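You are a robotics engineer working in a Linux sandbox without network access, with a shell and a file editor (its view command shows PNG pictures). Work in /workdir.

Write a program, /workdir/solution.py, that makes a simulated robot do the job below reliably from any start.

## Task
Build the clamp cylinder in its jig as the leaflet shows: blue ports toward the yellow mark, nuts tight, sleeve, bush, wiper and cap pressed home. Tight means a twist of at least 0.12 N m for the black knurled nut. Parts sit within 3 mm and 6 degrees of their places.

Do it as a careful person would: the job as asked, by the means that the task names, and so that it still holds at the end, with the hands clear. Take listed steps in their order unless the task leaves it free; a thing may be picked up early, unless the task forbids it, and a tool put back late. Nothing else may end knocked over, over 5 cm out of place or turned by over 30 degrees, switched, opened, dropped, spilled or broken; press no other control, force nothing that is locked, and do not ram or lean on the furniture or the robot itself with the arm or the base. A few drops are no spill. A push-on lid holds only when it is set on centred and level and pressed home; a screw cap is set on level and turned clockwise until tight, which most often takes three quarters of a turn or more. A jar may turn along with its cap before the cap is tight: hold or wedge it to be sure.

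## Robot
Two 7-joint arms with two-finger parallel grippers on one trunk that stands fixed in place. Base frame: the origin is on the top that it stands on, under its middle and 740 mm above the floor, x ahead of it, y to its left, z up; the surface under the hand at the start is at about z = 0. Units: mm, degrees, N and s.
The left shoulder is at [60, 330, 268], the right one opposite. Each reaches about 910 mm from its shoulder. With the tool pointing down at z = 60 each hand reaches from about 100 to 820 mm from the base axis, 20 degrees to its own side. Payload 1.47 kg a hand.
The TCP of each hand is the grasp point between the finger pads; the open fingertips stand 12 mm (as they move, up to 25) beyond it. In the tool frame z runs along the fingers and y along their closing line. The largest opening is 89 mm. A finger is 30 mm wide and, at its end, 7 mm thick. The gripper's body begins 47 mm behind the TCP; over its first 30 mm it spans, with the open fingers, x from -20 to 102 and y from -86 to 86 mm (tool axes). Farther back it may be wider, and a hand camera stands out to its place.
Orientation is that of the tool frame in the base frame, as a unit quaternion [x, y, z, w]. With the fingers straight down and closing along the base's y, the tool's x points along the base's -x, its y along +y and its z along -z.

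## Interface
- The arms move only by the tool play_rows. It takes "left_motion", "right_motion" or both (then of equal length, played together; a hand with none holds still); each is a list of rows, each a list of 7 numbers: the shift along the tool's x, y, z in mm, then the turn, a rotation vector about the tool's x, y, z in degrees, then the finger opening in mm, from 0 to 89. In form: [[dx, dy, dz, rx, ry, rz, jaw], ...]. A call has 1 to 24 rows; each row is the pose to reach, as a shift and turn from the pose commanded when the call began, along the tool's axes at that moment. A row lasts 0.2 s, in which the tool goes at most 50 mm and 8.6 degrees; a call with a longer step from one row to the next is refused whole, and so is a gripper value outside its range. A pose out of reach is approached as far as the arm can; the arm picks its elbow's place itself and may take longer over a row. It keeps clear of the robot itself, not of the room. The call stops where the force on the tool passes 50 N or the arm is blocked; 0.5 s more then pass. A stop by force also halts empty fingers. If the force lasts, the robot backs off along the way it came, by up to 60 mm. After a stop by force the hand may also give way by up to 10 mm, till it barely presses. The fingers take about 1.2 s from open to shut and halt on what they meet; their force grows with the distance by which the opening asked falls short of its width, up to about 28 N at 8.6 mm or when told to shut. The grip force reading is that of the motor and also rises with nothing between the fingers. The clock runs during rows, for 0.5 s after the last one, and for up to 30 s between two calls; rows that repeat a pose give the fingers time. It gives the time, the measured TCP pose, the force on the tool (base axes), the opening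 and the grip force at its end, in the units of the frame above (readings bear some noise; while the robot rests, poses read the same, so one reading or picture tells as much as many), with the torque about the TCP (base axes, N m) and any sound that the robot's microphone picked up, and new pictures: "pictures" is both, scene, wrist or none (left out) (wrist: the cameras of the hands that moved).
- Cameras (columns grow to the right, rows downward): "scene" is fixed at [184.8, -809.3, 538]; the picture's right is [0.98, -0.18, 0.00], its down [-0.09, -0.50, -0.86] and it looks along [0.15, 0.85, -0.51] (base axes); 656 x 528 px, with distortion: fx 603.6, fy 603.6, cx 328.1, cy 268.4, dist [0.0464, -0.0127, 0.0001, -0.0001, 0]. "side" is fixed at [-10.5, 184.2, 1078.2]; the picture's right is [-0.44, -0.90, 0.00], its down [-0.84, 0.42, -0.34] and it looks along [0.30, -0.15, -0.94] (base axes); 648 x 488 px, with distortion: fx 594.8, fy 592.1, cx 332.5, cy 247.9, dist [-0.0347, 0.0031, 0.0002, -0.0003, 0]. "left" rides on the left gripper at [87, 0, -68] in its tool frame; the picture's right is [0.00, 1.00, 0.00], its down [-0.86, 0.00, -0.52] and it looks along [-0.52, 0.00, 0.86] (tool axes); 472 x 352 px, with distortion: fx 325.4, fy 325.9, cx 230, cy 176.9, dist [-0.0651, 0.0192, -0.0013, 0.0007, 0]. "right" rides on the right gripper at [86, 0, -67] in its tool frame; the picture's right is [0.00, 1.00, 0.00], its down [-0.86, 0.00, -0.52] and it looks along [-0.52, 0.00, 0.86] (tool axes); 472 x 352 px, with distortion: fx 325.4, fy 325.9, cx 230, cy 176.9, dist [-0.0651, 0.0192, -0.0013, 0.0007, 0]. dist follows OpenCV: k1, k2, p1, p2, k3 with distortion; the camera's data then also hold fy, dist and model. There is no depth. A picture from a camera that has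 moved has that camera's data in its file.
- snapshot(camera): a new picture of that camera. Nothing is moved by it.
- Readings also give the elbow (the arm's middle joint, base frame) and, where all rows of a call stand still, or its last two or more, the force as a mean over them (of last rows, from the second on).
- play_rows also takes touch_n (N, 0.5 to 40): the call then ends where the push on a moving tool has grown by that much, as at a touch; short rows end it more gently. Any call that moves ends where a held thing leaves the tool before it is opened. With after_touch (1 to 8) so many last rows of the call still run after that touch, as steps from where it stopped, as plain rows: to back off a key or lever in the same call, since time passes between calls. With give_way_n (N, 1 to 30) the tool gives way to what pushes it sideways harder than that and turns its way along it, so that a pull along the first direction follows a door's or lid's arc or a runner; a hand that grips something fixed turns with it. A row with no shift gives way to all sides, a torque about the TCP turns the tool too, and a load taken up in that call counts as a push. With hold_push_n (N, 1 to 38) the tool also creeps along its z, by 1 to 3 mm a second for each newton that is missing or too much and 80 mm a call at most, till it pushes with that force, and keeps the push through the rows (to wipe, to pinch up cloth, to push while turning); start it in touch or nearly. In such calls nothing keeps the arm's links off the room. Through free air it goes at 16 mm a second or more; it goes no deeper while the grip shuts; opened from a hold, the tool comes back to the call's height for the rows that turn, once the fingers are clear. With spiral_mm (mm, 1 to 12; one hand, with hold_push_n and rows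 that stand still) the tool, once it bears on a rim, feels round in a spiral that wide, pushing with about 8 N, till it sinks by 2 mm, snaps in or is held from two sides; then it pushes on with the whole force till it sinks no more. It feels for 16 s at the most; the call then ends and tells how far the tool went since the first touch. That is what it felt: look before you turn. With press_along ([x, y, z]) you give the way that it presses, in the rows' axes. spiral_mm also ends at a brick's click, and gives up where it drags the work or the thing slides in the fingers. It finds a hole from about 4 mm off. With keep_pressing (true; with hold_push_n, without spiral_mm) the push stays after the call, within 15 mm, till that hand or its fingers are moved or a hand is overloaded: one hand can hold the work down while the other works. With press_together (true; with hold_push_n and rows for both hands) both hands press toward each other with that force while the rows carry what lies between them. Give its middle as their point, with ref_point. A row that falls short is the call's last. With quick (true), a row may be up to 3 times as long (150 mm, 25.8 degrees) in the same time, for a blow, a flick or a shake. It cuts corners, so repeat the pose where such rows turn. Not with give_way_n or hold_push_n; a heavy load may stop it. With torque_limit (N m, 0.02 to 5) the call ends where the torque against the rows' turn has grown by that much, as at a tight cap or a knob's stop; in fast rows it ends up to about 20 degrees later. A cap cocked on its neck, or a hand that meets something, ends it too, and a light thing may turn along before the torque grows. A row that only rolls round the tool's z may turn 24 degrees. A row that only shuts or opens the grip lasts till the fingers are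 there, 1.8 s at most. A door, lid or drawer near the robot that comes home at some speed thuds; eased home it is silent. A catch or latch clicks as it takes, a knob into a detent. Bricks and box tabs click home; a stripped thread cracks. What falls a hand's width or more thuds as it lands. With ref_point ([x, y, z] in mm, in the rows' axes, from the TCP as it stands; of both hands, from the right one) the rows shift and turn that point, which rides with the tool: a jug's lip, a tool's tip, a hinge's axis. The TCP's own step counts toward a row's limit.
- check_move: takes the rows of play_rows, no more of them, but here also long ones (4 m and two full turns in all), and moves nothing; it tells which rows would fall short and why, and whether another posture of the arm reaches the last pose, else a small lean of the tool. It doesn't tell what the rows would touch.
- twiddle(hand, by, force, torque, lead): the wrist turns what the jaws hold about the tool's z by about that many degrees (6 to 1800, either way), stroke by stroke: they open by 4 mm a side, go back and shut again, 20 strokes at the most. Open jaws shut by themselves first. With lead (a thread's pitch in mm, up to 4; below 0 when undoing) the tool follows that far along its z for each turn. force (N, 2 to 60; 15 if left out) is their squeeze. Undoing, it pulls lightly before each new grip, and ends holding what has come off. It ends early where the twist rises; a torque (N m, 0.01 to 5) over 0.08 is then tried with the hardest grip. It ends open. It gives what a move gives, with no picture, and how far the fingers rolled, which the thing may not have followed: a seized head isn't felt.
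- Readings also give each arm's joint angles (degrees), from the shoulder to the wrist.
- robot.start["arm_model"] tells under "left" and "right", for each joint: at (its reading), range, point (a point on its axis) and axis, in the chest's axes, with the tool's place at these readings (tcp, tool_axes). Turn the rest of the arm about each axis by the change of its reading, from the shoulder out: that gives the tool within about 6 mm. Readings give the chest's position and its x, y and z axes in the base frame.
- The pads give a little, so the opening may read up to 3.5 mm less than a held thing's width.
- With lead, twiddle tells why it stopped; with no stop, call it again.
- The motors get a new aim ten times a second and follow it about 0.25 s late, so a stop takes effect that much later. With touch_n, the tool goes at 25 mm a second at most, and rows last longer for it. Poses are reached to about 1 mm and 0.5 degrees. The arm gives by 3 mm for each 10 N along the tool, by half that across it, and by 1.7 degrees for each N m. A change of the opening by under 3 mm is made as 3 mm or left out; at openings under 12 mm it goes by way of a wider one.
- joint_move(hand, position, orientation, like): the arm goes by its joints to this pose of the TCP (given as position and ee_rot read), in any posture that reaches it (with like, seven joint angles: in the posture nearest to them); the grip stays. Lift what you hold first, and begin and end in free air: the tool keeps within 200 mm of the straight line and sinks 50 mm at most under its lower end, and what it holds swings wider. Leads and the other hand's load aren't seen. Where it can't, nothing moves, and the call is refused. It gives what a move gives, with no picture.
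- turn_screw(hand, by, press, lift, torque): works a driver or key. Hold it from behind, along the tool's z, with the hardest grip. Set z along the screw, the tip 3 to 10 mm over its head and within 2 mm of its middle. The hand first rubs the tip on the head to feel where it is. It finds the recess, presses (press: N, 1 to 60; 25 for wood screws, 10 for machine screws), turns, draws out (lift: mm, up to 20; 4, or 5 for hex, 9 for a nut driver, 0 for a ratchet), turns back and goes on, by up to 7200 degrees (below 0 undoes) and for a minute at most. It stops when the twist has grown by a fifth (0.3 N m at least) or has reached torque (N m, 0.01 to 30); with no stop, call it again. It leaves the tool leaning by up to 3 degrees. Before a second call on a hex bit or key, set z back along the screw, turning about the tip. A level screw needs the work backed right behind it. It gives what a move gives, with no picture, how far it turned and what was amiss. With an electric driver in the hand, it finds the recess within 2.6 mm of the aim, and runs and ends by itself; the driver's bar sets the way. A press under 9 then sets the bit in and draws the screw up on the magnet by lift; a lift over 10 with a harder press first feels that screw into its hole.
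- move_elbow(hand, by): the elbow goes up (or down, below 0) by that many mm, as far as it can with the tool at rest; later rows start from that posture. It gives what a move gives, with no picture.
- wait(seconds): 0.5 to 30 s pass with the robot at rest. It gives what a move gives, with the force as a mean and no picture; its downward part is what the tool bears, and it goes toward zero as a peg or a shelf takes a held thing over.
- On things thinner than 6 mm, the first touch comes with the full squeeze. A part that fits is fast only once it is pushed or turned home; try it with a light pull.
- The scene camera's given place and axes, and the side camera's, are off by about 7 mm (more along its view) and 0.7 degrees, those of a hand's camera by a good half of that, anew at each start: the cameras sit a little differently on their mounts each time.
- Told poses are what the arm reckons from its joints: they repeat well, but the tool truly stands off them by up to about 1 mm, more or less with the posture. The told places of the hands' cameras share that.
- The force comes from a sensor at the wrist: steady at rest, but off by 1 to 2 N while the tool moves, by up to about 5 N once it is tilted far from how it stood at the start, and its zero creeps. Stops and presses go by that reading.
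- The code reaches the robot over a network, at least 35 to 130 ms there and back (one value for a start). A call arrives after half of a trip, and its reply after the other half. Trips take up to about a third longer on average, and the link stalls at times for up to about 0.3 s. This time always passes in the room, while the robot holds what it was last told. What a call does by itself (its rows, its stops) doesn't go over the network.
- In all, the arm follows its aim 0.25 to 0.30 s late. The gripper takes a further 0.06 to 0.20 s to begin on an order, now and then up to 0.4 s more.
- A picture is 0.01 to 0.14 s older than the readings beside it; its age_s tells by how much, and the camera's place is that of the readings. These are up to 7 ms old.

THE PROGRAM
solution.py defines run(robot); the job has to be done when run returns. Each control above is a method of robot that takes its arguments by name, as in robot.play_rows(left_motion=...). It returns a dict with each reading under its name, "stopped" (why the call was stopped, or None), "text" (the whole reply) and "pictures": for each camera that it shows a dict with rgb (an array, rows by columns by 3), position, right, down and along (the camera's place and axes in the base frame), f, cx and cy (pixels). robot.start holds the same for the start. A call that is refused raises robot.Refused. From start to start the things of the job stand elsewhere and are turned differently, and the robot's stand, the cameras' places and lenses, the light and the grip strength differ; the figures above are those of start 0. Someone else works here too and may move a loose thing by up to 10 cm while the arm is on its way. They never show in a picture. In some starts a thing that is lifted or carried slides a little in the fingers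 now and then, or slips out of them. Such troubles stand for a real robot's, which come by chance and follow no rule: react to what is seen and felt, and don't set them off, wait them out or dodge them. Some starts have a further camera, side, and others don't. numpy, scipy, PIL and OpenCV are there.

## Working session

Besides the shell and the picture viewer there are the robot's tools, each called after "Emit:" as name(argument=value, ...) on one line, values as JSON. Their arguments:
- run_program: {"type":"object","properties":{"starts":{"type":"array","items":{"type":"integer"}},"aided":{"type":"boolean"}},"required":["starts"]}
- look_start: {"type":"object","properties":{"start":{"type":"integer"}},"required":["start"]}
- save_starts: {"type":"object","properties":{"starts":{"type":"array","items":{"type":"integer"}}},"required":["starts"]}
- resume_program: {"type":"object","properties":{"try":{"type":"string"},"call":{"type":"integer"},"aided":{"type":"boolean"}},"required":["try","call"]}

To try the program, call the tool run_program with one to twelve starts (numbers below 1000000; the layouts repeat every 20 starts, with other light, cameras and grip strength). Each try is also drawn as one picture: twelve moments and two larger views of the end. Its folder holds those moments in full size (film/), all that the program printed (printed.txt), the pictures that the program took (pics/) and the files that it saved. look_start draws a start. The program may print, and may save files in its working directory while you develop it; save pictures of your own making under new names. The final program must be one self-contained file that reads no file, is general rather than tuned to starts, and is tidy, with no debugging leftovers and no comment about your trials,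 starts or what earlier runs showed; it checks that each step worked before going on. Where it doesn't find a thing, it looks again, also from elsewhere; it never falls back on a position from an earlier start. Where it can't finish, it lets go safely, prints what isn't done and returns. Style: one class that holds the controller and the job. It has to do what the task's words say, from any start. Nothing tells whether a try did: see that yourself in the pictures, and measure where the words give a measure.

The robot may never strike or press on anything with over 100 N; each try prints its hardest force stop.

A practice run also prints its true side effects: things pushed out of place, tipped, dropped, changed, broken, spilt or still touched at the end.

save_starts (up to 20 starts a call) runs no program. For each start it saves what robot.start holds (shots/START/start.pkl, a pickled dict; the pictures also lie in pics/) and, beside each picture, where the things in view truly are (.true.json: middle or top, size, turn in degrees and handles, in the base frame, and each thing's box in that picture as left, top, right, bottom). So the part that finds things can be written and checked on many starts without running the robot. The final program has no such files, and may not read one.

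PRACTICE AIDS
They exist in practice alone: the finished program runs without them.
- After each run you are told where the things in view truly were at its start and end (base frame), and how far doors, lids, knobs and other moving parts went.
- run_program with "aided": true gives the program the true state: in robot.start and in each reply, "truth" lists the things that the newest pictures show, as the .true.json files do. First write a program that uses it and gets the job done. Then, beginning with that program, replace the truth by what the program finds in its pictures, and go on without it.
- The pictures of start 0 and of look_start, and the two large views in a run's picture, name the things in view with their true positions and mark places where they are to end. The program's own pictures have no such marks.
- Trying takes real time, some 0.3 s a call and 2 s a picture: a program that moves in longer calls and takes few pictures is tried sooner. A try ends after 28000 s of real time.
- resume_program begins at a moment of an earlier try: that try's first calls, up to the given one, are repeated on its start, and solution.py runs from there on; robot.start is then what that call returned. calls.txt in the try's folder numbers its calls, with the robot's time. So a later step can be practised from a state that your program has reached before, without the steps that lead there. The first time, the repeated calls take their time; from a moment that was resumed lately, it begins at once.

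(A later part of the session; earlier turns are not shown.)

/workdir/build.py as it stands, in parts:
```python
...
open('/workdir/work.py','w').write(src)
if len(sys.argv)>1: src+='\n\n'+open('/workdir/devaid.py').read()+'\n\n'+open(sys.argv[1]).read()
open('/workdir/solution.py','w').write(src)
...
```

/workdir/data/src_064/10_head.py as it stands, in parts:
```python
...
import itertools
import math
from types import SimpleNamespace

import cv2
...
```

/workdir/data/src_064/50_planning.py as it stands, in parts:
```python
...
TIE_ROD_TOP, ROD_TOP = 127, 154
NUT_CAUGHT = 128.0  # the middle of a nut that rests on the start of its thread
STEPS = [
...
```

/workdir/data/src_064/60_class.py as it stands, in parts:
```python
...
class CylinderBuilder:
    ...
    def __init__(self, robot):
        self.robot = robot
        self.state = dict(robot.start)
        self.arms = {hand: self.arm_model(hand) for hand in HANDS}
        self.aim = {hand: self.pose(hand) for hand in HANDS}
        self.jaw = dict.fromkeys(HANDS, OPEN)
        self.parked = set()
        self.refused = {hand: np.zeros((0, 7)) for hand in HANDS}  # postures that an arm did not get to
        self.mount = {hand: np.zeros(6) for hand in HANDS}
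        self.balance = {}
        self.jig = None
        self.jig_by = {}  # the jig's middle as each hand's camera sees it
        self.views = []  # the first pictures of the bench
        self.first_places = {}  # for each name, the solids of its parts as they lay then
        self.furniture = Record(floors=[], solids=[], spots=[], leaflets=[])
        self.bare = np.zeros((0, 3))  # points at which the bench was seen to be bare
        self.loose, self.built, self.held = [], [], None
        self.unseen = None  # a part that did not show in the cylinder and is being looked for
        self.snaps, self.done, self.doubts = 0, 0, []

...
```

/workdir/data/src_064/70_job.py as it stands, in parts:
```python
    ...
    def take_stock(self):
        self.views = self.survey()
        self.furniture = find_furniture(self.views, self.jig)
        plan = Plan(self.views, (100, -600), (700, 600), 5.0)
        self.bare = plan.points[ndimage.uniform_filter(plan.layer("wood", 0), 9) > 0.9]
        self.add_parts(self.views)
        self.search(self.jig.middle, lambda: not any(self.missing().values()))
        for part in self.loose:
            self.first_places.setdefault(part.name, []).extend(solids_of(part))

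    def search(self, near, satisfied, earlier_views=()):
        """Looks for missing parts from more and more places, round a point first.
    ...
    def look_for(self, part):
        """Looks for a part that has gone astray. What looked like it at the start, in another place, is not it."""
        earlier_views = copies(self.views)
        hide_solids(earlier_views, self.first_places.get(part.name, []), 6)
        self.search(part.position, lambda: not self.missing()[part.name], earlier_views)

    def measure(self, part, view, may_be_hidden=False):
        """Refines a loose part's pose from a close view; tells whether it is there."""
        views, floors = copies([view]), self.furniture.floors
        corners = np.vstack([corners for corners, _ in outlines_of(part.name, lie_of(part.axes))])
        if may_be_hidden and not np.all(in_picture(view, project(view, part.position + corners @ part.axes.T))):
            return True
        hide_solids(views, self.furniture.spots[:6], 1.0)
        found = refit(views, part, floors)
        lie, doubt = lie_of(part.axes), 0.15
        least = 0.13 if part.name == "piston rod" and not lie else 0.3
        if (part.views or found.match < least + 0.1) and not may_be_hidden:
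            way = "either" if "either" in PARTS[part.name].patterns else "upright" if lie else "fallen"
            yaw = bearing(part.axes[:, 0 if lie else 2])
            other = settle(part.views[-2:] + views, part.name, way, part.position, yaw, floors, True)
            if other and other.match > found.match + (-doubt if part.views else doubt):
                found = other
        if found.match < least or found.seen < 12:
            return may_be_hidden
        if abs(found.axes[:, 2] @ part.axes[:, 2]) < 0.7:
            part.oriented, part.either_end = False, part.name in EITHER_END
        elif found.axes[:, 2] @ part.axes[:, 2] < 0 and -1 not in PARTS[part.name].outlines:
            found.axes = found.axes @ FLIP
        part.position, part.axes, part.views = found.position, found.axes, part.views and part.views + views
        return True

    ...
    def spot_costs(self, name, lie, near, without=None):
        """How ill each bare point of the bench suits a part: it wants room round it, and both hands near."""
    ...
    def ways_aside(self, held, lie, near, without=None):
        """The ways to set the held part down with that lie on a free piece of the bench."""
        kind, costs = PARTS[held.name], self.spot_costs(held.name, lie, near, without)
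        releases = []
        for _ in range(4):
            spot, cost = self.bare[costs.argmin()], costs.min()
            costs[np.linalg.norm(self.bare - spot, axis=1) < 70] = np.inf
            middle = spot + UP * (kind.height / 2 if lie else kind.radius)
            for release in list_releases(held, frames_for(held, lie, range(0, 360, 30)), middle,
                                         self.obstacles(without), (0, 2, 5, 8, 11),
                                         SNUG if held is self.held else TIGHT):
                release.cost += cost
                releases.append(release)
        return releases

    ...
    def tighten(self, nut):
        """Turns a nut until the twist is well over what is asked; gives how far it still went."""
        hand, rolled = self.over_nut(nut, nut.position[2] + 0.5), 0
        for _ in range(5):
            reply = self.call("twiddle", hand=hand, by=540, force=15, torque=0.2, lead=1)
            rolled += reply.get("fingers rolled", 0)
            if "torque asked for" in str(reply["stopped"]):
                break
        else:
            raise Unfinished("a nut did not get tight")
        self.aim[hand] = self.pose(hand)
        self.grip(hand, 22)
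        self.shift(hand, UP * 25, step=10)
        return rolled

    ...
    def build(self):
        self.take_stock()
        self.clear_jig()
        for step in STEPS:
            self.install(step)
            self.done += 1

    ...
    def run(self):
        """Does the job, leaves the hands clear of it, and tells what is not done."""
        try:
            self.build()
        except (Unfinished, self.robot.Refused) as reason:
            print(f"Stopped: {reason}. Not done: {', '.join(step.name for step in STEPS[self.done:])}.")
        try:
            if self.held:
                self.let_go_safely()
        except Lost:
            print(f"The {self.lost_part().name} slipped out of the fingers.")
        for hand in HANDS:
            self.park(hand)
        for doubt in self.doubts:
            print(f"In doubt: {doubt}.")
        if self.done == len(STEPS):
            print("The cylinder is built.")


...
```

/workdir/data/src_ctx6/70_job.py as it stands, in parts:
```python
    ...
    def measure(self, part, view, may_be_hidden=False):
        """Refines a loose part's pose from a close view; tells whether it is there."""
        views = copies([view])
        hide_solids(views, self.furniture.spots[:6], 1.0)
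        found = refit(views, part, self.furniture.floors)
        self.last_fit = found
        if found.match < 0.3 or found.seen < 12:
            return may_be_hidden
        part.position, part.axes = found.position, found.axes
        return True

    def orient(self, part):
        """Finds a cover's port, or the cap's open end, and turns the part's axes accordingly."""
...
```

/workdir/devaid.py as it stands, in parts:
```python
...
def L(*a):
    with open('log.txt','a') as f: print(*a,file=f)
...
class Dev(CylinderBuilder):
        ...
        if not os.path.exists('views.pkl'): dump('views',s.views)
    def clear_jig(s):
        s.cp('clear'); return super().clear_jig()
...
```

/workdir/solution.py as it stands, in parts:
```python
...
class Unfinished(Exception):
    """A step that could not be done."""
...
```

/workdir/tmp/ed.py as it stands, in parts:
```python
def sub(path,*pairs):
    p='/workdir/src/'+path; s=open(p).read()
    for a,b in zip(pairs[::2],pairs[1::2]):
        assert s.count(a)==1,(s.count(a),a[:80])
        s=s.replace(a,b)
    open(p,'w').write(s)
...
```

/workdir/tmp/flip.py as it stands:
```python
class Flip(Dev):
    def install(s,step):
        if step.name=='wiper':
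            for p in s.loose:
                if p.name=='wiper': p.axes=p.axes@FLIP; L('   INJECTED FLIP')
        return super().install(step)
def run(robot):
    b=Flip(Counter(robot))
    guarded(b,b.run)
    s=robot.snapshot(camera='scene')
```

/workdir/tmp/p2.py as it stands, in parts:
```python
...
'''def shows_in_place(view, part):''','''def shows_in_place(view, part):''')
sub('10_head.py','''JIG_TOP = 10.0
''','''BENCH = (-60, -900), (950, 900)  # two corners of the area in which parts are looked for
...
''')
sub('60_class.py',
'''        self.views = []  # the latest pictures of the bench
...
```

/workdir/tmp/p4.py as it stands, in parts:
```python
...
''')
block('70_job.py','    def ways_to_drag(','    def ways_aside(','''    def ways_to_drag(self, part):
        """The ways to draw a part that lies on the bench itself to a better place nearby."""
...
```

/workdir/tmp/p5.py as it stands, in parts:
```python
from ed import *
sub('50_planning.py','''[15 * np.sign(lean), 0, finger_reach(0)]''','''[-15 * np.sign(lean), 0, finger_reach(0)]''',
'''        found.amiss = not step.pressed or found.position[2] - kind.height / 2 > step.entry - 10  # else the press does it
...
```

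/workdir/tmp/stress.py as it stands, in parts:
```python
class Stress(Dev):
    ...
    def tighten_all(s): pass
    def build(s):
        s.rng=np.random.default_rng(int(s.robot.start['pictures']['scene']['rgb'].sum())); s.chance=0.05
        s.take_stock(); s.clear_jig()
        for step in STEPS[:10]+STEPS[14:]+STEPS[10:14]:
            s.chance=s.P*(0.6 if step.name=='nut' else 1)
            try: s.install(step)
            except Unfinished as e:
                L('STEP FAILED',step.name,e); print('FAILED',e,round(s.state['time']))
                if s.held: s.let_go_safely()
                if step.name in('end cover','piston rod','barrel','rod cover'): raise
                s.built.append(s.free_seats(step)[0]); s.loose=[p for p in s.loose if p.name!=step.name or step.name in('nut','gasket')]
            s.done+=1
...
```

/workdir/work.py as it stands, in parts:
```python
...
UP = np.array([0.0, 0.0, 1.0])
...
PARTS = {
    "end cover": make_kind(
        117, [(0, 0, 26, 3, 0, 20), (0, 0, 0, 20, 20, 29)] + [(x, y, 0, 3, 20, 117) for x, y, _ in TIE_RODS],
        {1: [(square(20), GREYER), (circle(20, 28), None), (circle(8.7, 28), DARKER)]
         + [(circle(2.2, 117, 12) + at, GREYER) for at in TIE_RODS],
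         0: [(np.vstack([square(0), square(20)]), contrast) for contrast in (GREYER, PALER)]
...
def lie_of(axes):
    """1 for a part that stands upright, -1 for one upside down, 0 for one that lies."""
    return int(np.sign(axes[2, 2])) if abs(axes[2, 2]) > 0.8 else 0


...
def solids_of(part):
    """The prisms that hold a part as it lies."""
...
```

```bash
cd /workdir/tmp && cat ed.py && python3 - <<'EOF'
from ed import *
sub('70_job.py','''        kind, costs = PARTS[held.name], self.spot_costs(held.name, lie, near, without)
        releases = []
        for _ in range(4):
            spot, cost = self.bare[costs.argmin()], costs.min()
            costs[np.linalg.norm(self.bare - spot, axis=1) < 70] = np.inf
            middle = spot + UP * (kind.height / 2 if lie else kind.radius)
            for release''','''        kind, costs = PARTS[held.name], self.spot_costs(held.name, lie, near, without)
        places, releases = [], []
        for _ in range(4):
            spot = self.bare[costs.argmin()]
            places.append((spot + UP * (kind.height / 2 if lie else kind.radius), costs.min()))
            costs[np.linalg.norm(self.bare - spot, axis=1) < 70] = np.inf
        if kind.is_ring and lie < 0:  # only up on its bar can it be taken at a slant, to be turned over
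            places = [(np.array([x, y, (low + high) / 2]), 0) for x, y, *_, low, high in self.first_places[held.name]]
        for middle, cost in places:
            for release''',
'''        lie, doubt = lie_of(part.axes), 0.15
''','''        lie, doubt, other = lie_of(part.axes), 0.15, None
''',
'''        part.position, part.axes, part.views = found.position, found.axes, part.views and part.views + views
''','''        part.position, part.axes = found.position, found.axes
        if part.views or found is other:
            part.views = part.views + views
''',
'''            self.first_places.setdefault(part.name, []).extend(solids_of(part))''','''            self.first_places[part.name] += solids_of(part)''',
'''self.first_places.get(part.name, [])''','''self.first_places[part.name]''')
sub('60_class.py','''        self.first_places = {}  # for each name, the solids of its parts as they lay then''','''        self.first_places = {name: [] for name in PARTS}  # the solids of the parts as they lay then''')
EOF
cd .. && diff -r src data/src_064; grep -h HEARD runs/06*/log.txt | awk '{$1="";$2="";print}' | sort | uniq -c; grep -h STOPPED runs/06[24]*/log.txt | awk '{$1="";$2="";print}' | cut -c1-90| sed 's/[0-9]\+/N/g' | sort | uniq -c | sort -rn | head -20
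```

```text
def sub(path,*pairs):
    p='/workdir/src/'+path; s=open(p).read()
    for a,b in zip(pairs[::2],pairs[1::2]):
        assert s.count(a)==1,(s.count(a),a[:80])
        s=s.replace(a,b)
    open(p,'w').write(s)
def block(path,start,end,new):
    """replace from start marker up to (not incl.) end marker"""
    p='/workdir/src/'+path; s=open(p).read()
    assert s.count(start)==1,(s.count(start),start)
    i=s.index(start); j=len(s) if end is None else s.index(end,i+len(start))
    open(p,'w').write(s[:i]+new+s[j:])
diff -r src/60_class.py data/src_064/60_class.py
25c25
<         self.first_places = {name: [] for name in PARTS}  # the solids of the parts as they lay then
---
>         self.first_places = {}  # for each name, the solids of its parts as they lay then
diff -r src/70_job.py data/src_064/70_job.py
57c57
<             self.first_places[part.name] += solids_of(part)
---
>             self.first_places.setdefault(part.name, []).extend(solids_of(part))
82c82
<         hide_solids(earlier_views, self.first_places[part.name], 6)
---
>         hide_solids(earlier_views, self.first_places.get(part.name, []), 6)
93c93
<         lie, doubt, other = lie_of(part.axes), 0.15, None
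---
>         lie, doubt = lie_of(part.axes), 0.15
107,109c107
<         part.position, part.axes = found.position, found.axes
<         if part.views or found is other:
<             part.views = part.views + views
---
>         part.position, part.axes, part.views = found.position, found.axes, part.views and part.views + views
190c188
<         places, releases = [], []
---
>         releases = []
192,193c190
<             spot = self.bare[costs.argmin()]
<             places.append((spot + UP * (kind.height / 2 if lie else kind.radius), costs.min()))
---
>             spot, cost = self.bare[costs.argmin()], costs.min()
195,197c192
<         if kind.is_ring and lie < 0:  # only up on its bar can it be taken at a slant, to be turned over
<             places = [(np.array([x, y, (low + high) / 2]), 0) for x, y, *_, low, high in self.first_places[held.name]]
<         for middle, cost in places:
---
>             middle = spot + UP * (kind.height / 2 if lie else kind.radius)
    113   snap
     95   thud
      5   thud, thud
      1   thud, thud, thud
    232   twiddle the twist at the wrist rose to the torque asked for
      2   play_rows stopped in row N (left hand): the held thing left the tool; the commanded pose
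      1   twiddle it turns too hard, or the strokes slip, at about N.N N m
      1   play_rows stopped in row N (right hand): the held thing left the tool; the commanded pos
```

```bash
cd /workdir && grep -B3 "HEARD.*thud" runs/06[24]*/log.txt | grep -E "HEARD|LOST|CP|insert|sits" | cut -c1-130 | head -50; grep -B6 -A12 "turns too hard" runs/06[24]*/log.txt | cut -c1-200
```

```text
runs/062_start80/log.txt-    tighten(nut@[371.8  27.7 122. ] z[0.0, 0.0, 1.0]) t1271
runs/062_start80/log.txt-      over_nut(nut@[371.8  27.7 122. ] z[0.0, 0.0, 1.0], 122.50) t1271
runs/062_start80/log.txt-        station([[[371.8  27.7 143.5],arr,22,0],[[371.8  27.7 143.5],arr,22,0]]) t1271
runs/062_start80/log.txt-        station -> {position=[371.4  27.4 143.5] opening=22 cost=0.00 hand=left} cpu0.1
runs/062_start80/log.txt-            feel->True to [371.4  27.4 143.5] t 1278.5 [371.3  26.9 143.6] e [-0.1 -0.5  0.1] F [-0.5, 0.4, 0.6] T [-0.01, -0.05, 0.01] w 20.8 
runs/062_start80/log.txt-      over_nut -> left cpu0.1
runs/062_start80/log.txt:      STOPPED 1294.8 twiddle it turns too hard, or the strokes slip, at about 0.18 N m
runs/062_start80/log.txt-      STOPPED 1316.0 twiddle the twist at the wrist rose to the torque asked for
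runs/062_start80/log.txt-    tighten -> 131.00 cpu0.1
runs/062_start80/log.txt-    tighten(nut@[327.8  71.7 122. ] z[0.0, 0.0, 1.0]) t1319
runs/062_start80/log.txt-      over_nut(nut@[327.8  71.7 122. ] z[0.0, 0.0, 1.0], 122.50) t1319
runs/062_start80/log.txt-        station([[[327.8  71.7 143.5],arr,22,0],[[327.8  71.7 143.5],arr,22,0]]) t1319
runs/062_start80/log.txt-        station -> {position=[327.4  71.4 143.5] opening=22 cost=0.00 hand=left} cpu0.1
runs/062_start80/log.txt-            feel->True to [327.4  71.4 143.5] t 1325.8 [327.4  71.1 143.1] e [-0.  -0.3 -0.4] F [-0.5, 0.2, 0.5] T [0.01, -0.05, 0.02] w 22.0 
runs/062_start80/log.txt-      over_nut -> left cpu0.1
runs/062_start80/log.txt-      STOPPED 1342.5 twiddle the twist at the wrist rose to the torque asked for
runs/062_start80/log.txt-    tighten -> 125.00 cpu0.1
runs/062_start80/log.txt-    tighten(nut@[371.8  71.7 122. ] z[0.0, 0.0, 1.0]) t1345
runs/062_start80/log.txt-      over_nut(nut@[371.8  71.7 122. ] z[0.0, 0.0, 1.0], 122.50) t1345
```

```bash
cd /workdir/tmp && cat ../src/10_head.py && python3 - <<'EOF'
from ed import *
sub('70_job.py','''            rolled += reply.get("fingers rolled", 0)
            if "torque asked for" in str(reply["stopped"]):
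                break
        else:
            raise Unfinished("a nut did not get tight")
''','''            rolled += reply.get("fingers rolled", 0)
            if "torque asked for" in str(reply["stopped"]):
                break
        else:
            slipped_at = re.search(r"at about ([\\d.]+) N m", str(reply["stopped"]))
            if not slipped_at or float(slipped_at[1]) < TIGHT_TWIST + 0.02:
                raise Unfinished("a nut did not get tight")
''','''force=15, torque=0.2, lead=1)''','''force=15, torque=TIGHT_TWIST + 0.08, lead=1)''',
'''        except (Unfinished, self.robot.Refused) as reason:
''','''        except Exception as reason:  # whatever it was, the hands still have to let go and clear off
''')
sub('50_planning.py','''NUT_CAUGHT = 128.0''','''TIGHT_TWIST = 0.12  # N m
NUT_CAUGHT = 128.0''')
sub('10_head.py','import math\n','import math\nimport re\n')
EOF
cd .. && python3 - <<'EOF'
s=open('devaid.py').read()
s=s.replace('''    def clear_jig(s):''','''    def build(s):
        try: return super().build()
        except Exception as e:
            L(traceback.format_exc())
            if not isinstance(e,Unfinished): print('CRASH',traceback.format_exc().splitlines()[-3:])
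            raise
    def clear_jig(s):''',1)
open('devaid.py','w').write(s)
s=open('tmp/flip.py').read().replace("if step.name=='wiper':","if step.name=='wiper' and (abs(s.jig.middle[1]-250)<5 or abs(s.jig.middle[1]+200)<5):")
open('tmp/flip.py','w').write(s)
EOF
python3 build.py && python3 tmp/lint.py; awk 'length>120' solution.py; python3 build.py tmp/flip.py; cp -r src data/src_065
```

```text
"""Builds the clamp cylinder in its jig, in the order of the leaflet.

Lengths are in mm, angles in degrees, forces in N, all in the robot's base frame.
"""
import itertools
import math
from types import SimpleNamespace

import cv2
import numpy as np
from scipy import ndimage
from scipy.optimize import least_squares
from scipy.spatial.transform import Rotation

HANDS = ("left", "right")
UP = np.array([0.0, 0.0, 1.0])
FLIP = np.diag([1.0, -1.0, -1.0])  # turns a part end over end
OPEN = 89.0
WOOD = np.array([165.0, 125.0, 80.0])  # pictures are balanced so that the bench has this colour
CAMERA_PLACE = np.array([87.0, 0.0, -68.0])  # in the tool frame
CAMERA_AIM = np.array([-0.46, 0.0, 0.888])  # a line of sight that passes clear of the fingers

# Contrasts: weights on red, green and blue that rise from outside a shape to inside it.
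DARKER, GREYER, PALER = (-0.33, -0.33, -0.33), (-0.485, 0.0, 1.0), (-1.3, 0.0, 1.3)

BENCH = (-60, -900), (950, 900)  # two corners of the area in which parts are looked for
JIG_TOP = 10.0
TRAY_TOP = 18.0


class Record(SimpleNamespace):
    """Named values, compared by identity."""

    __eq__, __ne__, __hash__ = object.__eq__, object.__ne__, object.__hash__


2333 lines
undefined set()
self.? set()
unused set() set()
long []
2492 lines
```

Emit:
run_program(starts=[126,132,120,121,122,123,129,133,135,136,137,138], aided=true)

```text
start 126: the program ran to its end; ended at 1864 s after 1070 calls; force stops 0; side effects: none; picture: runs/065_start126/film.png
truly, at the start (base frame, mm): end cover middle [164.0, 218.0, 59.0], turned -68.0 degrees; piston rod middle [492.0, 441.0, 64.0], turned -39.0 degrees; black gasket middle [310.0, 648.0, 28.0], turned -77.0 degrees; black gasket middle [330.0, 566.0, 28.0], turned -77.0 degrees; blue piston seal middle [223.0, 627.0, 29.0], turned -77.0 degrees; white guide ring middle [242.0, 545.0, 29.0], turned -77.0 degrees; dark piston plate middle [398.0, 668.0, 29.0], turned -77.0 degrees; cylinder barrel middle [370.0, 145.0, 28.0], turned -52.0 degrees; rod cover middle [240.0, -170.0, 14.0], turned -18.0 degrees; brass cushion sleeve middle [520.0, 112.0, 7.0], turned -42.0 degrees; bronze rod bush middle [110.0, -84.0, 12.0], turned -2.0 degrees; green wiper ring middle [394.0, -55.0, 30.0], turned -92.0 degrees; red thread cap middle [495.0, -51.0, 9.0], turned 148.0 degrees; black knurled nut middle [320.0, -8.0, 26.0], turned 172.0 degrees; black knurled nut middle [528.0, 192.0, 8.0], turned -131.0 degrees; black knurled nut middle [213.0, 126.0, 8.0], turned -107.0 degrees
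truly, at the end (base frame, mm): end cover middle [350.0, 250.0, 69.0], turned -90.0 degrees; piston rod middle [350.0, 251.0, 91.0], turned -56.0 degrees; black gasket middle [350.0, 251.0, 92.0], turned -93.0 degrees; black gasket middle [351.0, 250.0, 32.0], turned -91.0 degrees; blue piston seal middle [350.0, 251.0, 47.0], turned -105.0 degrees; dark piston plate middle [350.0, 251.0, 59.0], turned -103.0 degrees; cylinder barrel middle [350.0, 251.0, 62.0], turned -22.0 degrees; rod cover middle [350.0, 251.0, 98.0], turned -90.0 degrees; brass cushion sleeve middle [350.0, 251.0, 70.0], turned 37.0 degrees; bronze rod bush middle [350.0, 251.0, 111.0], turned 36.0 degrees; green wiper ring middle [350.0, 251.0, 127.0], turned -94.0 degrees; red thread cap middle [495.0, -51.0, 9.0], turned 148.0 degrees; black knurled nut middle [328.0, 228.0, 122.0], turned -94.0 degrees; black knurled nut middle [372.0, 272.0, 122.0], turned 12.0 degrees; black knurled nut middle [372.0, 228.0, 122.0], turned -87.0 degrees; black knurled nut middle [328.0, 272.0, 122.0], turned 13.0 degrees
Stopped: the wiper could not be put in. Not done: wiper, cap.
DONE t 1863.8

start 132: the program ran to its end; ended at 2258 s after 1228 calls; force stops 0; side effects: none; picture: runs/065_start132/film.png
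truly, at the start (base frame, mm): end cover middle [253.0, -153.0, 59.0], turned 19.0 degrees; piston rod middle [349.0, -71.0, 64.0], turned -113.0 degrees; black gasket middle [246.0, 173.0, 28.0], turned -67.0 degrees; black gasket middle [279.0, 95.0, 28.0], turned -67.0 degrees; blue piston seal middle [163.0, 138.0, 29.0], turned -67.0 degrees; white guide ring middle [196.0, 60.0, 29.0], turned -67.0 degrees; dark piston plate middle [329.0, 208.0, 29.0], turned -67.0 degrees; cylinder barrel middle [200.0, -408.0, 28.0], turned 99.0 degrees; rod cover middle [462.0, -374.0, 14.0], turned -114.0 degrees; brass cushion sleeve middle [232.0, -572.0, 7.0], turned 67.0 degrees; bronze rod bush middle [243.0, -227.0, 12.0], turned -144.0 degrees; green wiper ring middle [370.0, -490.0, 30.0], turned -90.0 degrees; red thread cap middle [394.0, -199.0, 19.0], turned 79.0 degrees; black knurled nut middle [480.0, -202.0, 8.0], turned 125.0 degrees; black knurled nut middle [284.0, -622.0, 8.0], turned 126.0 degrees; black knurled nut middle [379.0, -396.0, 26.0], turned 175.0 degrees
truly, at the end (base frame, mm): end cover middle [400.0, -200.0, 69.0], turned -90.0 degrees; piston rod middle [400.0, -200.0, 91.0], turned -161.0 degrees; black gasket middle [400.0, -200.0, 92.0], turned -80.0 degrees; black gasket middle [400.0, -200.0, 32.0], turned -102.0 degrees; blue piston seal middle [400.0, -200.0, 47.0], turned -67.0 degrees; white guide ring middle [400.0, -201.0, 53.0], turned -111.0 degrees; cylinder barrel middle [400.0, -200.0, 62.0], turned 158.0 degrees; rod cover middle [400.0, -200.0, 98.0], turned -91.0 degrees; brass cushion sleeve middle [400.0, -200.0, 70.0], turned 126.0 degrees; bronze rod bush middle [400.0, -200.0, 111.0], turned 167.0 degrees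; green wiper ring middle [400.0, -200.0, 127.0], turned 11.0 degrees; red thread cap middle [400.0, -200.0, 150.0], turned 82.0 degrees; black knurled nut middle [422.0, -178.0, 122.0], turned 3.0 degrees; black knurled nut middle [378.0, -222.0, 122.0], turned -107.0 degrees; black knurled nut middle [378.0, -178.0, 122.0], turned 71.0 degrees; black knurled nut middle [422.0, -222.0, 122.0], turned -71.0 degrees
The cylinder is built.
DONE t 2258.1

start 120: the program ran to its end; ended at 1928 s after 1017 calls; force stops 0; side effects: none; picture: runs/065_start120/film.png
truly, at the start (base frame, mm): end cover middle [300.0, 251.0, 59.0], turned 146.0 degrees; piston rod middle [589.0, 384.0, 13.0], turned 77.0 degrees; black gasket middle [374.0, 456.0, 28.0], turned -101.0 degrees; black gasket middle [358.0, 374.0, 28.0], turned -101.0 degrees; blue piston seal middle [286.0, 474.0, 29.0], turned -101.0 degrees; white guide ring middle [270.0, 391.0, 29.0], turned -101.0 degrees; dark piston plate middle [463.0, 439.0, 29.0], turned -101.0 degrees; cylinder barrel middle [482.0, 125.0, 28.0], turned -18.0 degrees; rod cover middle [453.0, -164.0, 14.0], turned -77.0 degrees; brass cushion sleeve middle [270.0, -333.0, 7.0], turned -102.0 degrees; bronze rod bush middle [318.0, -61.0, 12.0], turned 70.0 degrees; green wiper ring middle [320.0, -240.0, 30.0], turned -90.0 degrees; red thread cap middle [195.0, -151.0, 9.0], turned 123.0 degrees; black knurled nut middle [408.0, -292.0, 8.0], turned -137.0 degrees; black knurled nut middle [506.0, -287.0, 8.0], turned -173.0 degrees; black knurled nut middle [220.0, -350.0, 8.0], turned 81.0 degrees
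truly, at the end (base frame, mm): end cover middle [350.0, 50.0, 69.0], turned -90.0 degrees; piston rod middle [350.0, 50.0, 91.0], turned 144.0 degrees; black gasket middle [350.0, 50.0, 92.0], turned 94.0 degrees; black gasket middle [350.0, 51.0, 32.0], turned -83.0 degrees; blue piston seal middle [350.0, 51.0, 47.0], turned 103.0 degrees; white guide ring middle [350.0, 50.0, 53.0], turned 62.0 degrees; dark piston plate middle [350.0, 50.0, 59.0], turned 100.0 degrees; cylinder barrel middle [350.0, 50.0, 62.0], turned 27.0 degrees; rod cover middle [350.0, 50.0, 98.0], turned -91.0 degrees; brass cushion sleeve middle [350.0, 50.0, 70.0], turned -63.0 degrees; bronze rod bush middle [350.0, 50.0, 111.0], turned 91.0 degrees; green wiper ring middle [350.0, 50.0, 127.0], turned -29.0 degrees; red thread cap middle [350.0, 50.0, 150.0], turned 122.0 degrees; black knurled nut middle [372.0, 72.0, 122.0], turned 8.0 degrees; black knurled nut middle [372.0, 28.0, 122.0], turned -11.0 degrees; black knurled nut middle [328.0, 72.0, 122.0], turned 141.0 degrees
The cylinder is built.
DONE t 1928.0

start 121: the program ran to its end; ended at 1818 s after 958 calls; force stops 0; side effects: none; picture: runs/065_start121/film.png
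truly, at the start (base frame, mm): end cover middle [521.0, 584.0, 59.0], turned 168.0 degrees; piston rod middle [271.0, 592.0, 64.0], turned -178.0 degrees; black gasket middle [354.0, 465.0, 28.0], turned -98.0 degrees; black gasket middle [341.0, 382.0, 28.0], turned -98.0 degrees; blue piston seal middle [265.0, 478.0, 29.0], turned -98.0 degrees; white guide ring middle [252.0, 395.0, 29.0], turned -98.0 degrees; dark piston plate middle [443.0, 452.0, 29.0], turned -98.0 degrees; cylinder barrel middle [462.0, 28.0, 28.0], turned -179.0 degrees; rod cover middle [165.0, 241.0, 14.0], turned -71.0 degrees; brass cushion sleeve middle [199.0, 32.0, 7.0], turned 118.0 degrees; bronze rod bush middle [315.0, -200.0, 12.0], turned -9.0 degrees; green wiper ring middle [362.0, -77.0, 30.0], turned -88.0 degrees; red thread cap middle [405.0, 84.0, 9.0], turned 41.0 degrees; black knurled nut middle [251.0, 226.0, 8.0], turned -59.0 degrees; black knurled nut middle [281.0, 49.0, 26.0], turned 28.0 degrees; black knurled nut middle [232.0, -79.0, 7.0], turned 101.0 degrees
truly, at the end (base frame, mm): end cover middle [350.0, 200.0, 69.0], turned -90.0 degrees; piston rod middle [350.0, 201.0, 91.0], turned 137.0 degrees; black gasket middle [351.0, 201.0, 92.0], turned -81.0 degrees; black gasket middle [350.0, 200.0, 32.0], turned -79.0 degrees; white guide ring middle [351.0, 200.0, 53.0], turned 166.0 degrees; dark piston plate middle [351.0, 200.0, 59.0], turned -103.0 degrees; cylinder barrel middle [350.0, 200.0, 62.0], turned -135.0 degrees; rod cover middle [350.0, 201.0, 98.0], turned -91.0 degrees; brass cushion sleeve middle [350.0, 201.0, 70.0], turned 138.0 degrees; bronze rod bush middle [350.0, 201.0, 111.0], turned -16.0 degrees; green wiper ring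 middle [350.0, 201.0, 127.0], turned -76.0 degrees; red thread cap middle [351.0, 200.0, 151.0], turned 57.0 degrees; black knurled nut middle [372.0, 222.0, 122.0], turned 31.0 degrees; black knurled nut middle [328.0, 178.0, 122.0], turned -60.0 degrees; black knurled nut middle [328.0, 222.0, 122.0], turned -18.0 degrees; black knurled nut middle [372.0, 178.0, 122.0], turned 115.0 degrees
The cylinder is built.
DONE t 1818.0

start 122: the program ran to its end; ended at 2001 s after 1501 calls; force stops 0; side effects: none; picture: runs/065_start122/film.png
truly, at the start (base frame, mm): end cover middle [244.0, -1.0, 59.0], turned 107.0 degrees; piston rod middle [620.0, 104.0, 13.0], turned 72.0 degrees; black gasket middle [417.0, 242.0, 28.0], turned -95.0 degrees; black gasket middle [410.0, 159.0, 28.0], turned -95.0 degrees; blue piston seal middle [327.0, 250.0, 29.0], turned -95.0 degrees; white guide ring middle [320.0, 167.0, 29.0], turned -95.0 degrees; dark piston plate middle [507.0, 234.0, 29.0], turned -95.0 degrees; cylinder barrel middle [371.0, -211.0, 28.0], turned 54.0 degrees; rod cover middle [512.0, -530.0, 14.0], turned -112.0 degrees; brass cushion sleeve middle [218.0, -254.0, 7.0], turned 168.0 degrees; bronze rod bush middle [196.0, -347.0, 12.0], turned 170.0 degrees; green wiper ring middle [370.0, -390.0, 30.0], turned -90.0 degrees; red thread cap middle [393.0, -109.0, 19.0], turned 90.0 degrees; black knurled nut middle [250.0, -317.0, 7.0], turned 144.0 degrees; black knurled nut middle [298.0, -192.0, 8.0], turned 34.0 degrees; black knurled nut middle [259.0, -152.0, 8.0], turned -161.0 degrees
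truly, at the end (base frame, mm): end cover middle [400.0, -100.0, 69.0], turned -90.0 degrees; piston rod middle [400.0, -101.0, 91.0], turned 7.0 degrees; black gasket middle [417.0, 242.0, 28.0], turned -95.0 degrees; black gasket middle [400.0, -101.0, 32.0], turned 171.0 degrees; blue piston seal middle [400.0, -101.0, 47.0], turned -110.0 degrees; white guide ring middle [400.0, -101.0, 53.0], turned -106.0 degrees; dark piston plate middle [400.0, -101.0, 59.0], turned -156.0 degrees; cylinder barrel middle [371.0, -211.0, 28.0], turned 54.0 degrees; rod cover middle [512.0, -530.0, 14.0], turned -112.0 degrees; brass cushion sleeve middle [213.0, -62.0, 7.0], turned -135.0 degrees; bronze rod bush middle [196.0, -347.0, 12.0], turned 170.0 degrees; green wiper ring middle [370.0, -390.0, 30.0], turned -90.0 degrees; red thread cap middle [510.0, 30.0, 9.0], turned 75.0 degrees; black knurled nut middle [250.0, -317.0, 7.0], turned 144.0 degrees; black knurled nut middle [298.0, -192.0, 8.0], turned 34.0 degrees; black knurled nut middle [259.0, -152.0, 8.0], turned -161.0 degrees
Stopped: the sleeve could not be put in. Not done: sleeve, barrel, gasket, rod cover, nut, nut, nut, nut, bush, wiper, cap.
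DONE t 2000.5

start 123: the program ran to its end; ended at 1874 s after 1042 calls; force stops 0; side effects: none; picture: runs/065_start123/film.png
truly, at the start (base frame, mm): end cover middle [265.0, 307.0, 59.0], turned 163.0 degrees; piston rod middle [106.0, 130.0, 64.0], turned 35.0 degrees; black gasket middle [270.0, 549.0, 28.0], turned -103.0 degrees; black gasket middle [250.0, 467.0, 28.0], turned -103.0 degrees; blue piston seal middle [182.0, 570.0, 29.0], turned -103.0 degrees; white guide ring middle [163.0, 488.0, 29.0], turned -103.0 degrees; dark piston plate middle [357.0, 528.0, 29.0], turned -103.0 degrees; cylinder barrel middle [362.0, 105.0, 28.0], turned -149.0 degrees; rod cover middle [369.0, 1.0, 14.0], turned -55.0 degrees; brass cushion sleeve middle [178.0, 42.0, 7.0], turned 173.0 degrees; bronze rod bush middle [7.0, -221.0, 12.0], turned -45.0 degrees; green wiper ring middle [216.0, -138.0, 30.0], turned -89.0 degrees; red thread cap middle [87.0, -236.0, 9.0], turned -99.0 degrees; black knurled nut middle [374.0, 191.0, 8.0], turned -97.0 degrees; black knurled nut middle [411.0, -108.0, 8.0], turned -85.0 degrees; black knurled nut middle [290.0, 36.0, 8.0], turned -3.0 degrees
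truly, at the end (base frame, mm): end cover middle [250.0, 150.0, 69.0], turned -91.0 degrees; piston rod middle [250.0, 150.0, 91.0], turned 62.0 degrees; black gasket middle [250.0, 151.0, 92.0], turned -89.0 degrees; black gasket middle [250.0, 150.0, 32.0], turned -82.0 degrees; blue piston seal middle [250.0, 150.0, 47.0], turned -108.0 degrees; white guide ring middle [250.0, 150.0, 53.0], turned -173.0 degrees; dark piston plate middle [250.0, 150.0, 59.0], turned -110.0 degrees; cylinder barrel middle [250.0, 150.0, 62.0], turned -121.0 degrees; rod cover middle [250.0, 151.0, 98.0], turned -91.0 degrees; brass cushion sleeve middle [250.0, 150.0, 70.0], turned 169.0 degrees; bronze rod bush middle [44.0, -240.0, 12.0], turned -180.0 degrees; green wiper ring middle [216.0, -138.0, 30.0], turned -89.0 degrees; red thread cap middle [87.0, -236.0, 9.0], turned -99.0 degrees; black knurled nut middle [228.0, 128.0, 122.0], turned -96.0 degrees; black knurled nut middle [272.0, 172.0, 122.0], turned -1.0 degrees; black knurled nut middle [272.0, 128.0, 122.0], turned -98.0 degrees
Stopped: the bush could not be put in. Not done: bush, wiper, cap.
In doubt: the white ring did not lie flat.
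DONE t 1874.0

start 129: the program ran to its end; ended at 1564 s after 858 calls; force stops 0; side effects: none; picture: runs/065_start129/film.png
truly, at the start (base frame, mm): end cover middle [311.0, 322.0, 59.0], turned -113.0 degrees; piston rod middle [136.0, 540.0, 64.0], turned -166.0 degrees; black gasket middle [416.0, 531.0, 28.0], turned -102.0 degrees; black gasket middle [397.0, 449.0, 28.0], turned -102.0 degrees; blue piston seal middle [328.0, 550.0, 29.0], turned -102.0 degrees; white guide ring middle [310.0, 468.0, 29.0], turned -102.0 degrees; dark piston plate middle [503.0, 512.0, 29.0], turned -102.0 degrees; cylinder barrel middle [480.0, 236.0, 28.0], turned -56.0 degrees; rod cover middle [468.0, 24.0, 14.0], turned 5.0 degrees; brass cushion sleeve middle [290.0, 40.0, 10.0], turned 68.0 degrees; bronze rod bush middle [393.0, -203.0, 12.0], turned 15.0 degrees; green wiper ring middle [210.0, -46.0, 30.0], turned -112.0 degrees; red thread cap middle [523.0, -156.0, 9.0], turned -42.0 degrees; black knurled nut middle [484.0, 121.0, 8.0], turned -89.0 degrees; black knurled nut middle [343.0, 83.0, 18.0], turned -27.0 degrees; black knurled nut middle [170.0, 143.0, 8.0], turned 72.0 degrees
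truly, at the end (base frame, mm): end cover middle [350.0, 150.0, 69.0], turned -90.0 degrees; piston rod middle [351.0, 150.0, 91.0], turned 71.0 degrees; black gasket middle [350.0, 150.0, 92.0], turned -87.0 degrees; black gasket middle [350.0, 150.0, 32.0], turned -87.0 degrees; blue piston seal middle [351.0, 150.0, 47.0], turned -113.0 degrees; white guide ring middle [350.0, 150.0, 53.0], turned -112.0 degrees; dark piston plate middle [350.0, 150.0, 59.0], turned -112.0 degrees; cylinder barrel middle [351.0, 150.0, 62.0], turned -42.0 degrees; rod cover middle [350.0, 150.0, 98.0], turned -90.0 degrees; brass cushion sleeve middle [351.0, 150.0, 70.0], turned 176.0 degrees; bronze rod bush middle [350.0, 150.0, 111.0], turned 45.0 degrees; green wiper ring middle [350.0, 150.0, 127.0], turned -70.0 degrees; red thread cap middle [351.0, 150.0, 151.0], turned 3.0 degrees; black knurled nut middle [328.0, 128.0, 122.0], turned -101.0 degrees; black knurled nut middle [372.0, 128.0, 122.0], turned -98.0 degrees; black knurled nut middle [372.0, 172.0, 122.0], turned 17.0 degrees
The cylinder is built.
DONE t 1564.2

start 133: the program ran to its end; ended at 1626 s after 914 calls; force stops 0; side effects: none; picture: runs/065_start133/film.png
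truly, at the start (base frame, mm): end cover middle [536.0, 385.0, 59.0], turned 9.0 degrees; piston rod middle [533.0, 221.0, 64.0], turned -158.0 degrees; black gasket middle [330.0, 350.0, 28.0], turned -107.0 degrees; black gasket middle [306.0, 269.0, 28.0], turned -107.0 degrees; blue piston seal middle [244.0, 376.0, 29.0], turned -107.0 degrees; white guide ring middle [219.0, 295.0, 29.0], turned -107.0 degrees; dark piston plate middle [416.0, 323.0, 29.0], turned -107.0 degrees; cylinder barrel middle [212.0, 102.0, 28.0], turned -112.0 degrees; rod cover middle [554.0, -53.0, 14.0], turned -78.0 degrees; brass cushion sleeve middle [429.0, -253.0, 7.0], turned 176.0 degrees; bronze rod bush middle [509.0, 141.0, 12.0], turned 64.0 degrees; green wiper ring middle [370.0, -190.0, 30.0], turned -90.0 degrees; red thread cap middle [253.0, -95.0, 8.0], turned 110.0 degrees; black knurled nut middle [251.0, -177.0, 8.0], turned 111.0 degrees; black knurled nut middle [513.0, 12.0, 8.0], turned 62.0 degrees; black knurled nut middle [376.0, -308.0, 8.0], turned 1.0 degrees
truly, at the end (base frame, mm): end cover middle [400.0, 100.0, 69.0], turned -90.0 degrees; piston rod middle [401.0, 100.0, 91.0], turned -146.0 degrees; black gasket middle [401.0, 100.0, 92.0], turned -93.0 degrees; black gasket middle [400.0, 100.0, 32.0], turned -1.0 degrees; blue piston seal middle [400.0, 100.0, 47.0], turned -97.0 degrees; white guide ring middle [400.0, 100.0, 53.0], turned -73.0 degrees; dark piston plate middle [400.0, 100.0, 59.0], turned -103.0 degrees; cylinder barrel middle [400.0, 100.0, 62.0], turned -98.0 degrees; rod cover middle [401.0, 100.0, 98.0], turned -90.0 degrees; bronze rod bush middle [401.0, 100.0, 111.0], turned 69.0 degrees; green wiper ring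 middle [401.0, 100.0, 127.0], turned -60.0 degrees; red thread cap middle [400.0, 100.0, 151.0], turned 18.0 degrees; black knurled nut middle [422.0, 122.0, 122.0], turned 49.0 degrees; black knurled nut middle [378.0, 78.0, 122.0], turned -128.0 degrees; black knurled nut middle [378.0, 122.0, 122.0], turned 170.0 degrees; black knurled nut middle [422.0, 78.0, 122.0], turned -66.0 degrees
The cylinder is built.
DONE t 1626.4

start 135: the program ran to its end; ended at 1701 s after 868 calls; force stops 0; side effects: none; picture: runs/065_start135/film.png
truly, at the start (base frame, mm): end cover middle [511.0, 224.0, 59.0], turned 7.0 degrees; piston rod middle [181.0, 388.0, 64.0], turned 173.0 degrees; black gasket middle [434.0, 445.0, 28.0], turned -113.0 degrees; black gasket middle [402.0, 368.0, 28.0], turned -113.0 degrees; blue piston seal middle [351.0, 480.0, 29.0], turned -113.0 degrees; white guide ring middle [319.0, 402.0, 29.0], turned -113.0 degrees; dark piston plate middle [517.0, 410.0, 29.0], turned -113.0 degrees; cylinder barrel middle [178.0, 103.0, 28.0], turned 38.0 degrees; rod cover middle [323.0, -179.0, 14.0], turned -103.0 degrees; brass cushion sleeve middle [362.0, -17.0, 7.0], turned 60.0 degrees; bronze rod bush middle [412.0, 223.0, 12.0], turned -70.0 degrees; green wiper ring middle [492.0, -182.0, 30.0], turned -80.0 degrees; red thread cap middle [289.0, -309.0, 9.0], turned -129.0 degrees; black knurled nut middle [242.0, 197.0, 8.0], turned -5.0 degrees; black knurled nut middle [434.0, -176.0, 26.0], turned -15.0 degrees; black knurled nut middle [275.0, 24.0, 8.0], turned -6.0 degrees
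truly, at the end (base frame, mm): end cover middle [400.0, 100.0, 69.0], turned -90.0 degrees; piston rod middle [400.0, 100.0, 91.0], turned 92.0 degrees; black gasket middle [400.0, 100.0, 92.0], turned -100.0 degrees; black gasket middle [400.0, 100.0, 32.0], turned -100.0 degrees; blue piston seal middle [400.0, 101.0, 47.0], turned -111.0 degrees; white guide ring middle [400.0, 100.0, 53.0], turned -140.0 degrees; cylinder barrel middle [400.0, 100.0, 62.0], turned 54.0 degrees; rod cover middle [400.0, 100.0, 98.0], turned -90.0 degrees; brass cushion sleeve middle [400.0, 100.0, 70.0], turned 114.0 degrees; bronze rod bush middle [400.0, 100.0, 111.0], turned -75.0 degrees; green wiper ring middle [400.0, 100.0, 127.0], turned -52.0 degrees; red thread cap middle [400.0, 100.0, 151.0], turned -39.0 degrees; black knurled nut middle [378.0, 78.0, 122.0], turned -151.0 degrees; black knurled nut middle [378.0, 122.0, 122.0], turned 34.0 degrees; black knurled nut middle [422.0, 78.0, 122.0], turned -96.0 degrees; black knurled nut middle [422.0, 122.0, 122.0], turned 3.0 degrees
The cylinder is built.
DONE t 1700.5

start 136: the program ran to its end; ended at 1586 s after 874 calls; force stops 0; side effects: none; picture: runs/065_start136/film.png
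truly, at the start (base frame, mm): end cover middle [345.0, 29.0, 59.0], turned 146.0 degrees; piston rod middle [451.0, 28.0, 64.0], turned 172.0 degrees; black gasket middle [397.0, 276.0, 28.0], turned -68.0 degrees; black gasket middle [428.0, 198.0, 28.0], turned -68.0 degrees; blue piston seal middle [313.0, 243.0, 29.0], turned -68.0 degrees; white guide ring middle [344.0, 165.0, 29.0], turned -68.0 degrees; dark piston plate middle [480.0, 309.0, 29.0], turned -68.0 degrees; cylinder barrel middle [529.0, -95.0, 28.0], turned -33.0 degrees; rod cover middle [242.0, -193.0, 14.0], turned -94.0 degrees; brass cushion sleeve middle [257.0, -432.0, 7.0], turned -45.0 degrees; bronze rod bush middle [397.0, -540.0, 12.0], turned 140.0 degrees; green wiper ring middle [400.0, -417.0, 30.0], turned -91.0 degrees; red thread cap middle [504.0, -274.0, 9.0], turned -58.0 degrees; black knurled nut middle [381.0, -230.0, 8.0], turned -159.0 degrees; black knurled nut middle [308.0, -311.0, 26.0], turned -1.0 degrees; black knurled nut middle [244.0, -96.0, 8.0], turned -142.0 degrees
truly, at the end (base frame, mm): end cover middle [400.0, -100.0, 69.0], turned -90.0 degrees; piston rod middle [400.0, -100.0, 91.0], turned 123.0 degrees; black gasket middle [399.0, -100.0, 92.0], turned -171.0 degrees; black gasket middle [400.0, -100.0, 32.0], turned -169.0 degrees; blue piston seal middle [400.0, -100.0, 47.0], turned -104.0 degrees; white guide ring middle [400.0, -100.0, 53.0], turned -110.0 degrees; dark piston plate middle [400.0, -100.0, 59.0], turned -174.0 degrees; cylinder barrel middle [400.0, -100.0, 62.0], turned -62.0 degrees; rod cover middle [400.0, -100.0, 98.0], turned -90.0 degrees; brass cushion sleeve middle [400.0, -100.0, 70.0], turned 147.0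 degrees; bronze rod bush middle [400.0, -100.0, 111.0], turned -165.0 degrees; green wiper ring middle [400.0, -100.0, 127.0], turned -46.0 degrees; red thread cap middle [400.0, -100.0, 151.0], turned -58.0 degrees; black knurled nut middle [378.0, -78.0, 122.0], turned 80.0 degrees; black knurled nut middle [422.0, -122.0, 122.0], turned -94.0 degrees; black knurled nut middle [422.0, -78.0, 122.0], turned 93.0 degrees
The cylinder is built.
DONE t 1585.7

start 137: the program ran to its end; ended at 1497 s after 856 calls; force stops 0; side effects: none; picture: runs/065_start137/film.png
truly, at the start (base frame, mm): end cover middle [344.0, 361.0, 59.0], turned 43.0 degrees; piston rod middle [481.0, 411.0, 64.0], turned -92.0 degrees; black gasket middle [291.0, 588.0, 28.0], turned -111.0 degrees; black gasket middle [262.0, 510.0, 28.0], turned -111.0 degrees; blue piston seal middle [207.0, 620.0, 29.0], turned -111.0 degrees; white guide ring middle [178.0, 541.0, 29.0], turned -111.0 degrees; dark piston plate middle [376.0, 557.0, 29.0], turned -111.0 degrees; cylinder barrel middle [429.0, -168.0, 28.0], turned -96.0 degrees; rod cover middle [430.0, -55.0, 14.0], turned -2.0 degrees; brass cushion sleeve middle [323.0, -192.0, 7.0], turned 149.0 degrees; bronze rod bush middle [174.0, 272.0, 12.0], turned -105.0 degrees; green wiper ring middle [320.0, -90.0, 30.0], turned -90.0 degrees; red thread cap middle [244.0, -197.0, 9.0], turned -141.0 degrees; black knurled nut middle [459.0, 283.0, 8.0], turned 107.0 degrees; black knurled nut middle [211.0, -83.0, 8.0], turned 37.0 degrees; black knurled nut middle [194.0, -123.0, 8.0], turned -46.0 degrees
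truly, at the end (base frame, mm): end cover middle [350.0, 200.0, 69.0], turned -90.0 degrees; piston rod middle [350.0, 200.0, 91.0], turned -104.0 degrees; black gasket middle [350.0, 200.0, 92.0], turned -99.0 degrees; black gasket middle [350.0, 200.0, 32.0], turned -99.0 degrees; blue piston seal middle [350.0, 201.0, 47.0], turned -103.0 degrees; white guide ring middle [350.0, 201.0, 53.0], turned -106.0 degrees; dark piston plate middle [350.0, 200.0, 59.0], turned -102.0 degrees; cylinder barrel middle [350.0, 200.0, 62.0], turned -35.0 degrees; rod cover middle [350.0, 201.0, 98.0], turned -90.0 degrees; brass cushion sleeve middle [350.0, 200.0, 70.0], turned -119.0 degrees; bronze rod bush middle [350.0, 201.0, 111.0], turned -72.0 degrees; green wiper ring middle [350.0, 201.0, 127.0], turned -30.0 degrees; red thread cap middle [350.0, 200.0, 150.0], turned 118.0 degrees; black knurled nut middle [328.0, 178.0, 122.0], turned -76.0 degrees; black knurled nut middle [328.0, 222.0, 122.0], turned 56.0 degrees; black knurled nut middle [372.0, 222.0, 122.0], turned 48.0 degrees
The cylinder is built.
DONE t 1496.9

start 138: the program ran to its end; ended at 1712 s after 986 calls; force stops 0; side effects: none; picture: runs/065_start138/film.png
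truly, at the start (base frame, mm): end cover middle [494.0, -141.0, 59.0], turned 142.0 degrees; piston rod middle [282.0, 247.0, 64.0], turned -6.0 degrees; black gasket middle [197.0, -28.0, 28.0], turned -21.0 degrees; black gasket middle [275.0, -58.0, 28.0], turned -21.0 degrees; blue piston seal middle [164.0, -112.0, 29.0], turned -21.0 degrees; white guide ring middle [243.0, -142.0, 29.0], turned -21.0 degrees; dark piston plate middle [229.0, 56.0, 29.0], turned -21.0 degrees; cylinder barrel middle [637.0, 156.0, 28.0], turned -98.0 degrees; rod cover middle [751.0, 195.0, 14.0], turned -52.0 degrees; brass cushion sleeve middle [574.0, -49.0, 7.0], turned 174.0 degrees; bronze rod bush middle [618.0, -42.0, 12.0], turned 95.0 degrees; green wiper ring middle [839.0, 13.0, 30.0], turned -12.0 degrees; red thread cap middle [658.0, 79.0, 9.0], turned 57.0 degrees; black knurled nut middle [609.0, 60.0, 18.0], turned -15.0 degrees; black knurled nut middle [557.0, 145.0, 7.0], turned 47.0 degrees; black knurled nut middle [798.0, 78.0, 7.0], turned 80.0 degrees
truly, at the end (base frame, mm): end cover middle [550.0, 50.0, 69.0], turned 0.0 degrees; piston rod middle [550.0, 50.0, 91.0], turned -21.0 degrees; black gasket middle [549.0, 51.0, 92.0], turned -98.0 degrees; black gasket middle [550.0, 50.0, 32.0], turned -100.0 degrees; white guide ring middle [550.0, 50.0, 53.0], turned 73.0 degrees; dark piston plate middle [550.0, 50.0, 59.0], turned -77.0 degrees; cylinder barrel middle [550.0, 50.0, 62.0], turned -82.0 degrees; rod cover middle [549.0, 50.0, 98.0], turned 0.0 degrees; brass cushion sleeve middle [550.0, 50.0, 70.0], turned 169.0 degrees; bronze rod bush middle [549.0, 50.0, 111.0], turned 112.0 degrees; green wiper ring middle [549.0, 50.0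, 127.0], turned 17.0 degrees; red thread cap middle [550.0, 50.0, 150.0], turned 46.0 degrees; black knurled nut middle [528.0, 72.0, 122.0], turned 99.0 degrees; black knurled nut middle [528.0, 28.0, 122.0], turned -3.0 degrees; black knurled nut middle [572.0, 72.0, 122.0], turned 144.0 degrees; black knurled nut middle [572.0, 28.0, 122.0], turned -134.0 degrees
The cylinder is built.
DONE t 1712.3
```

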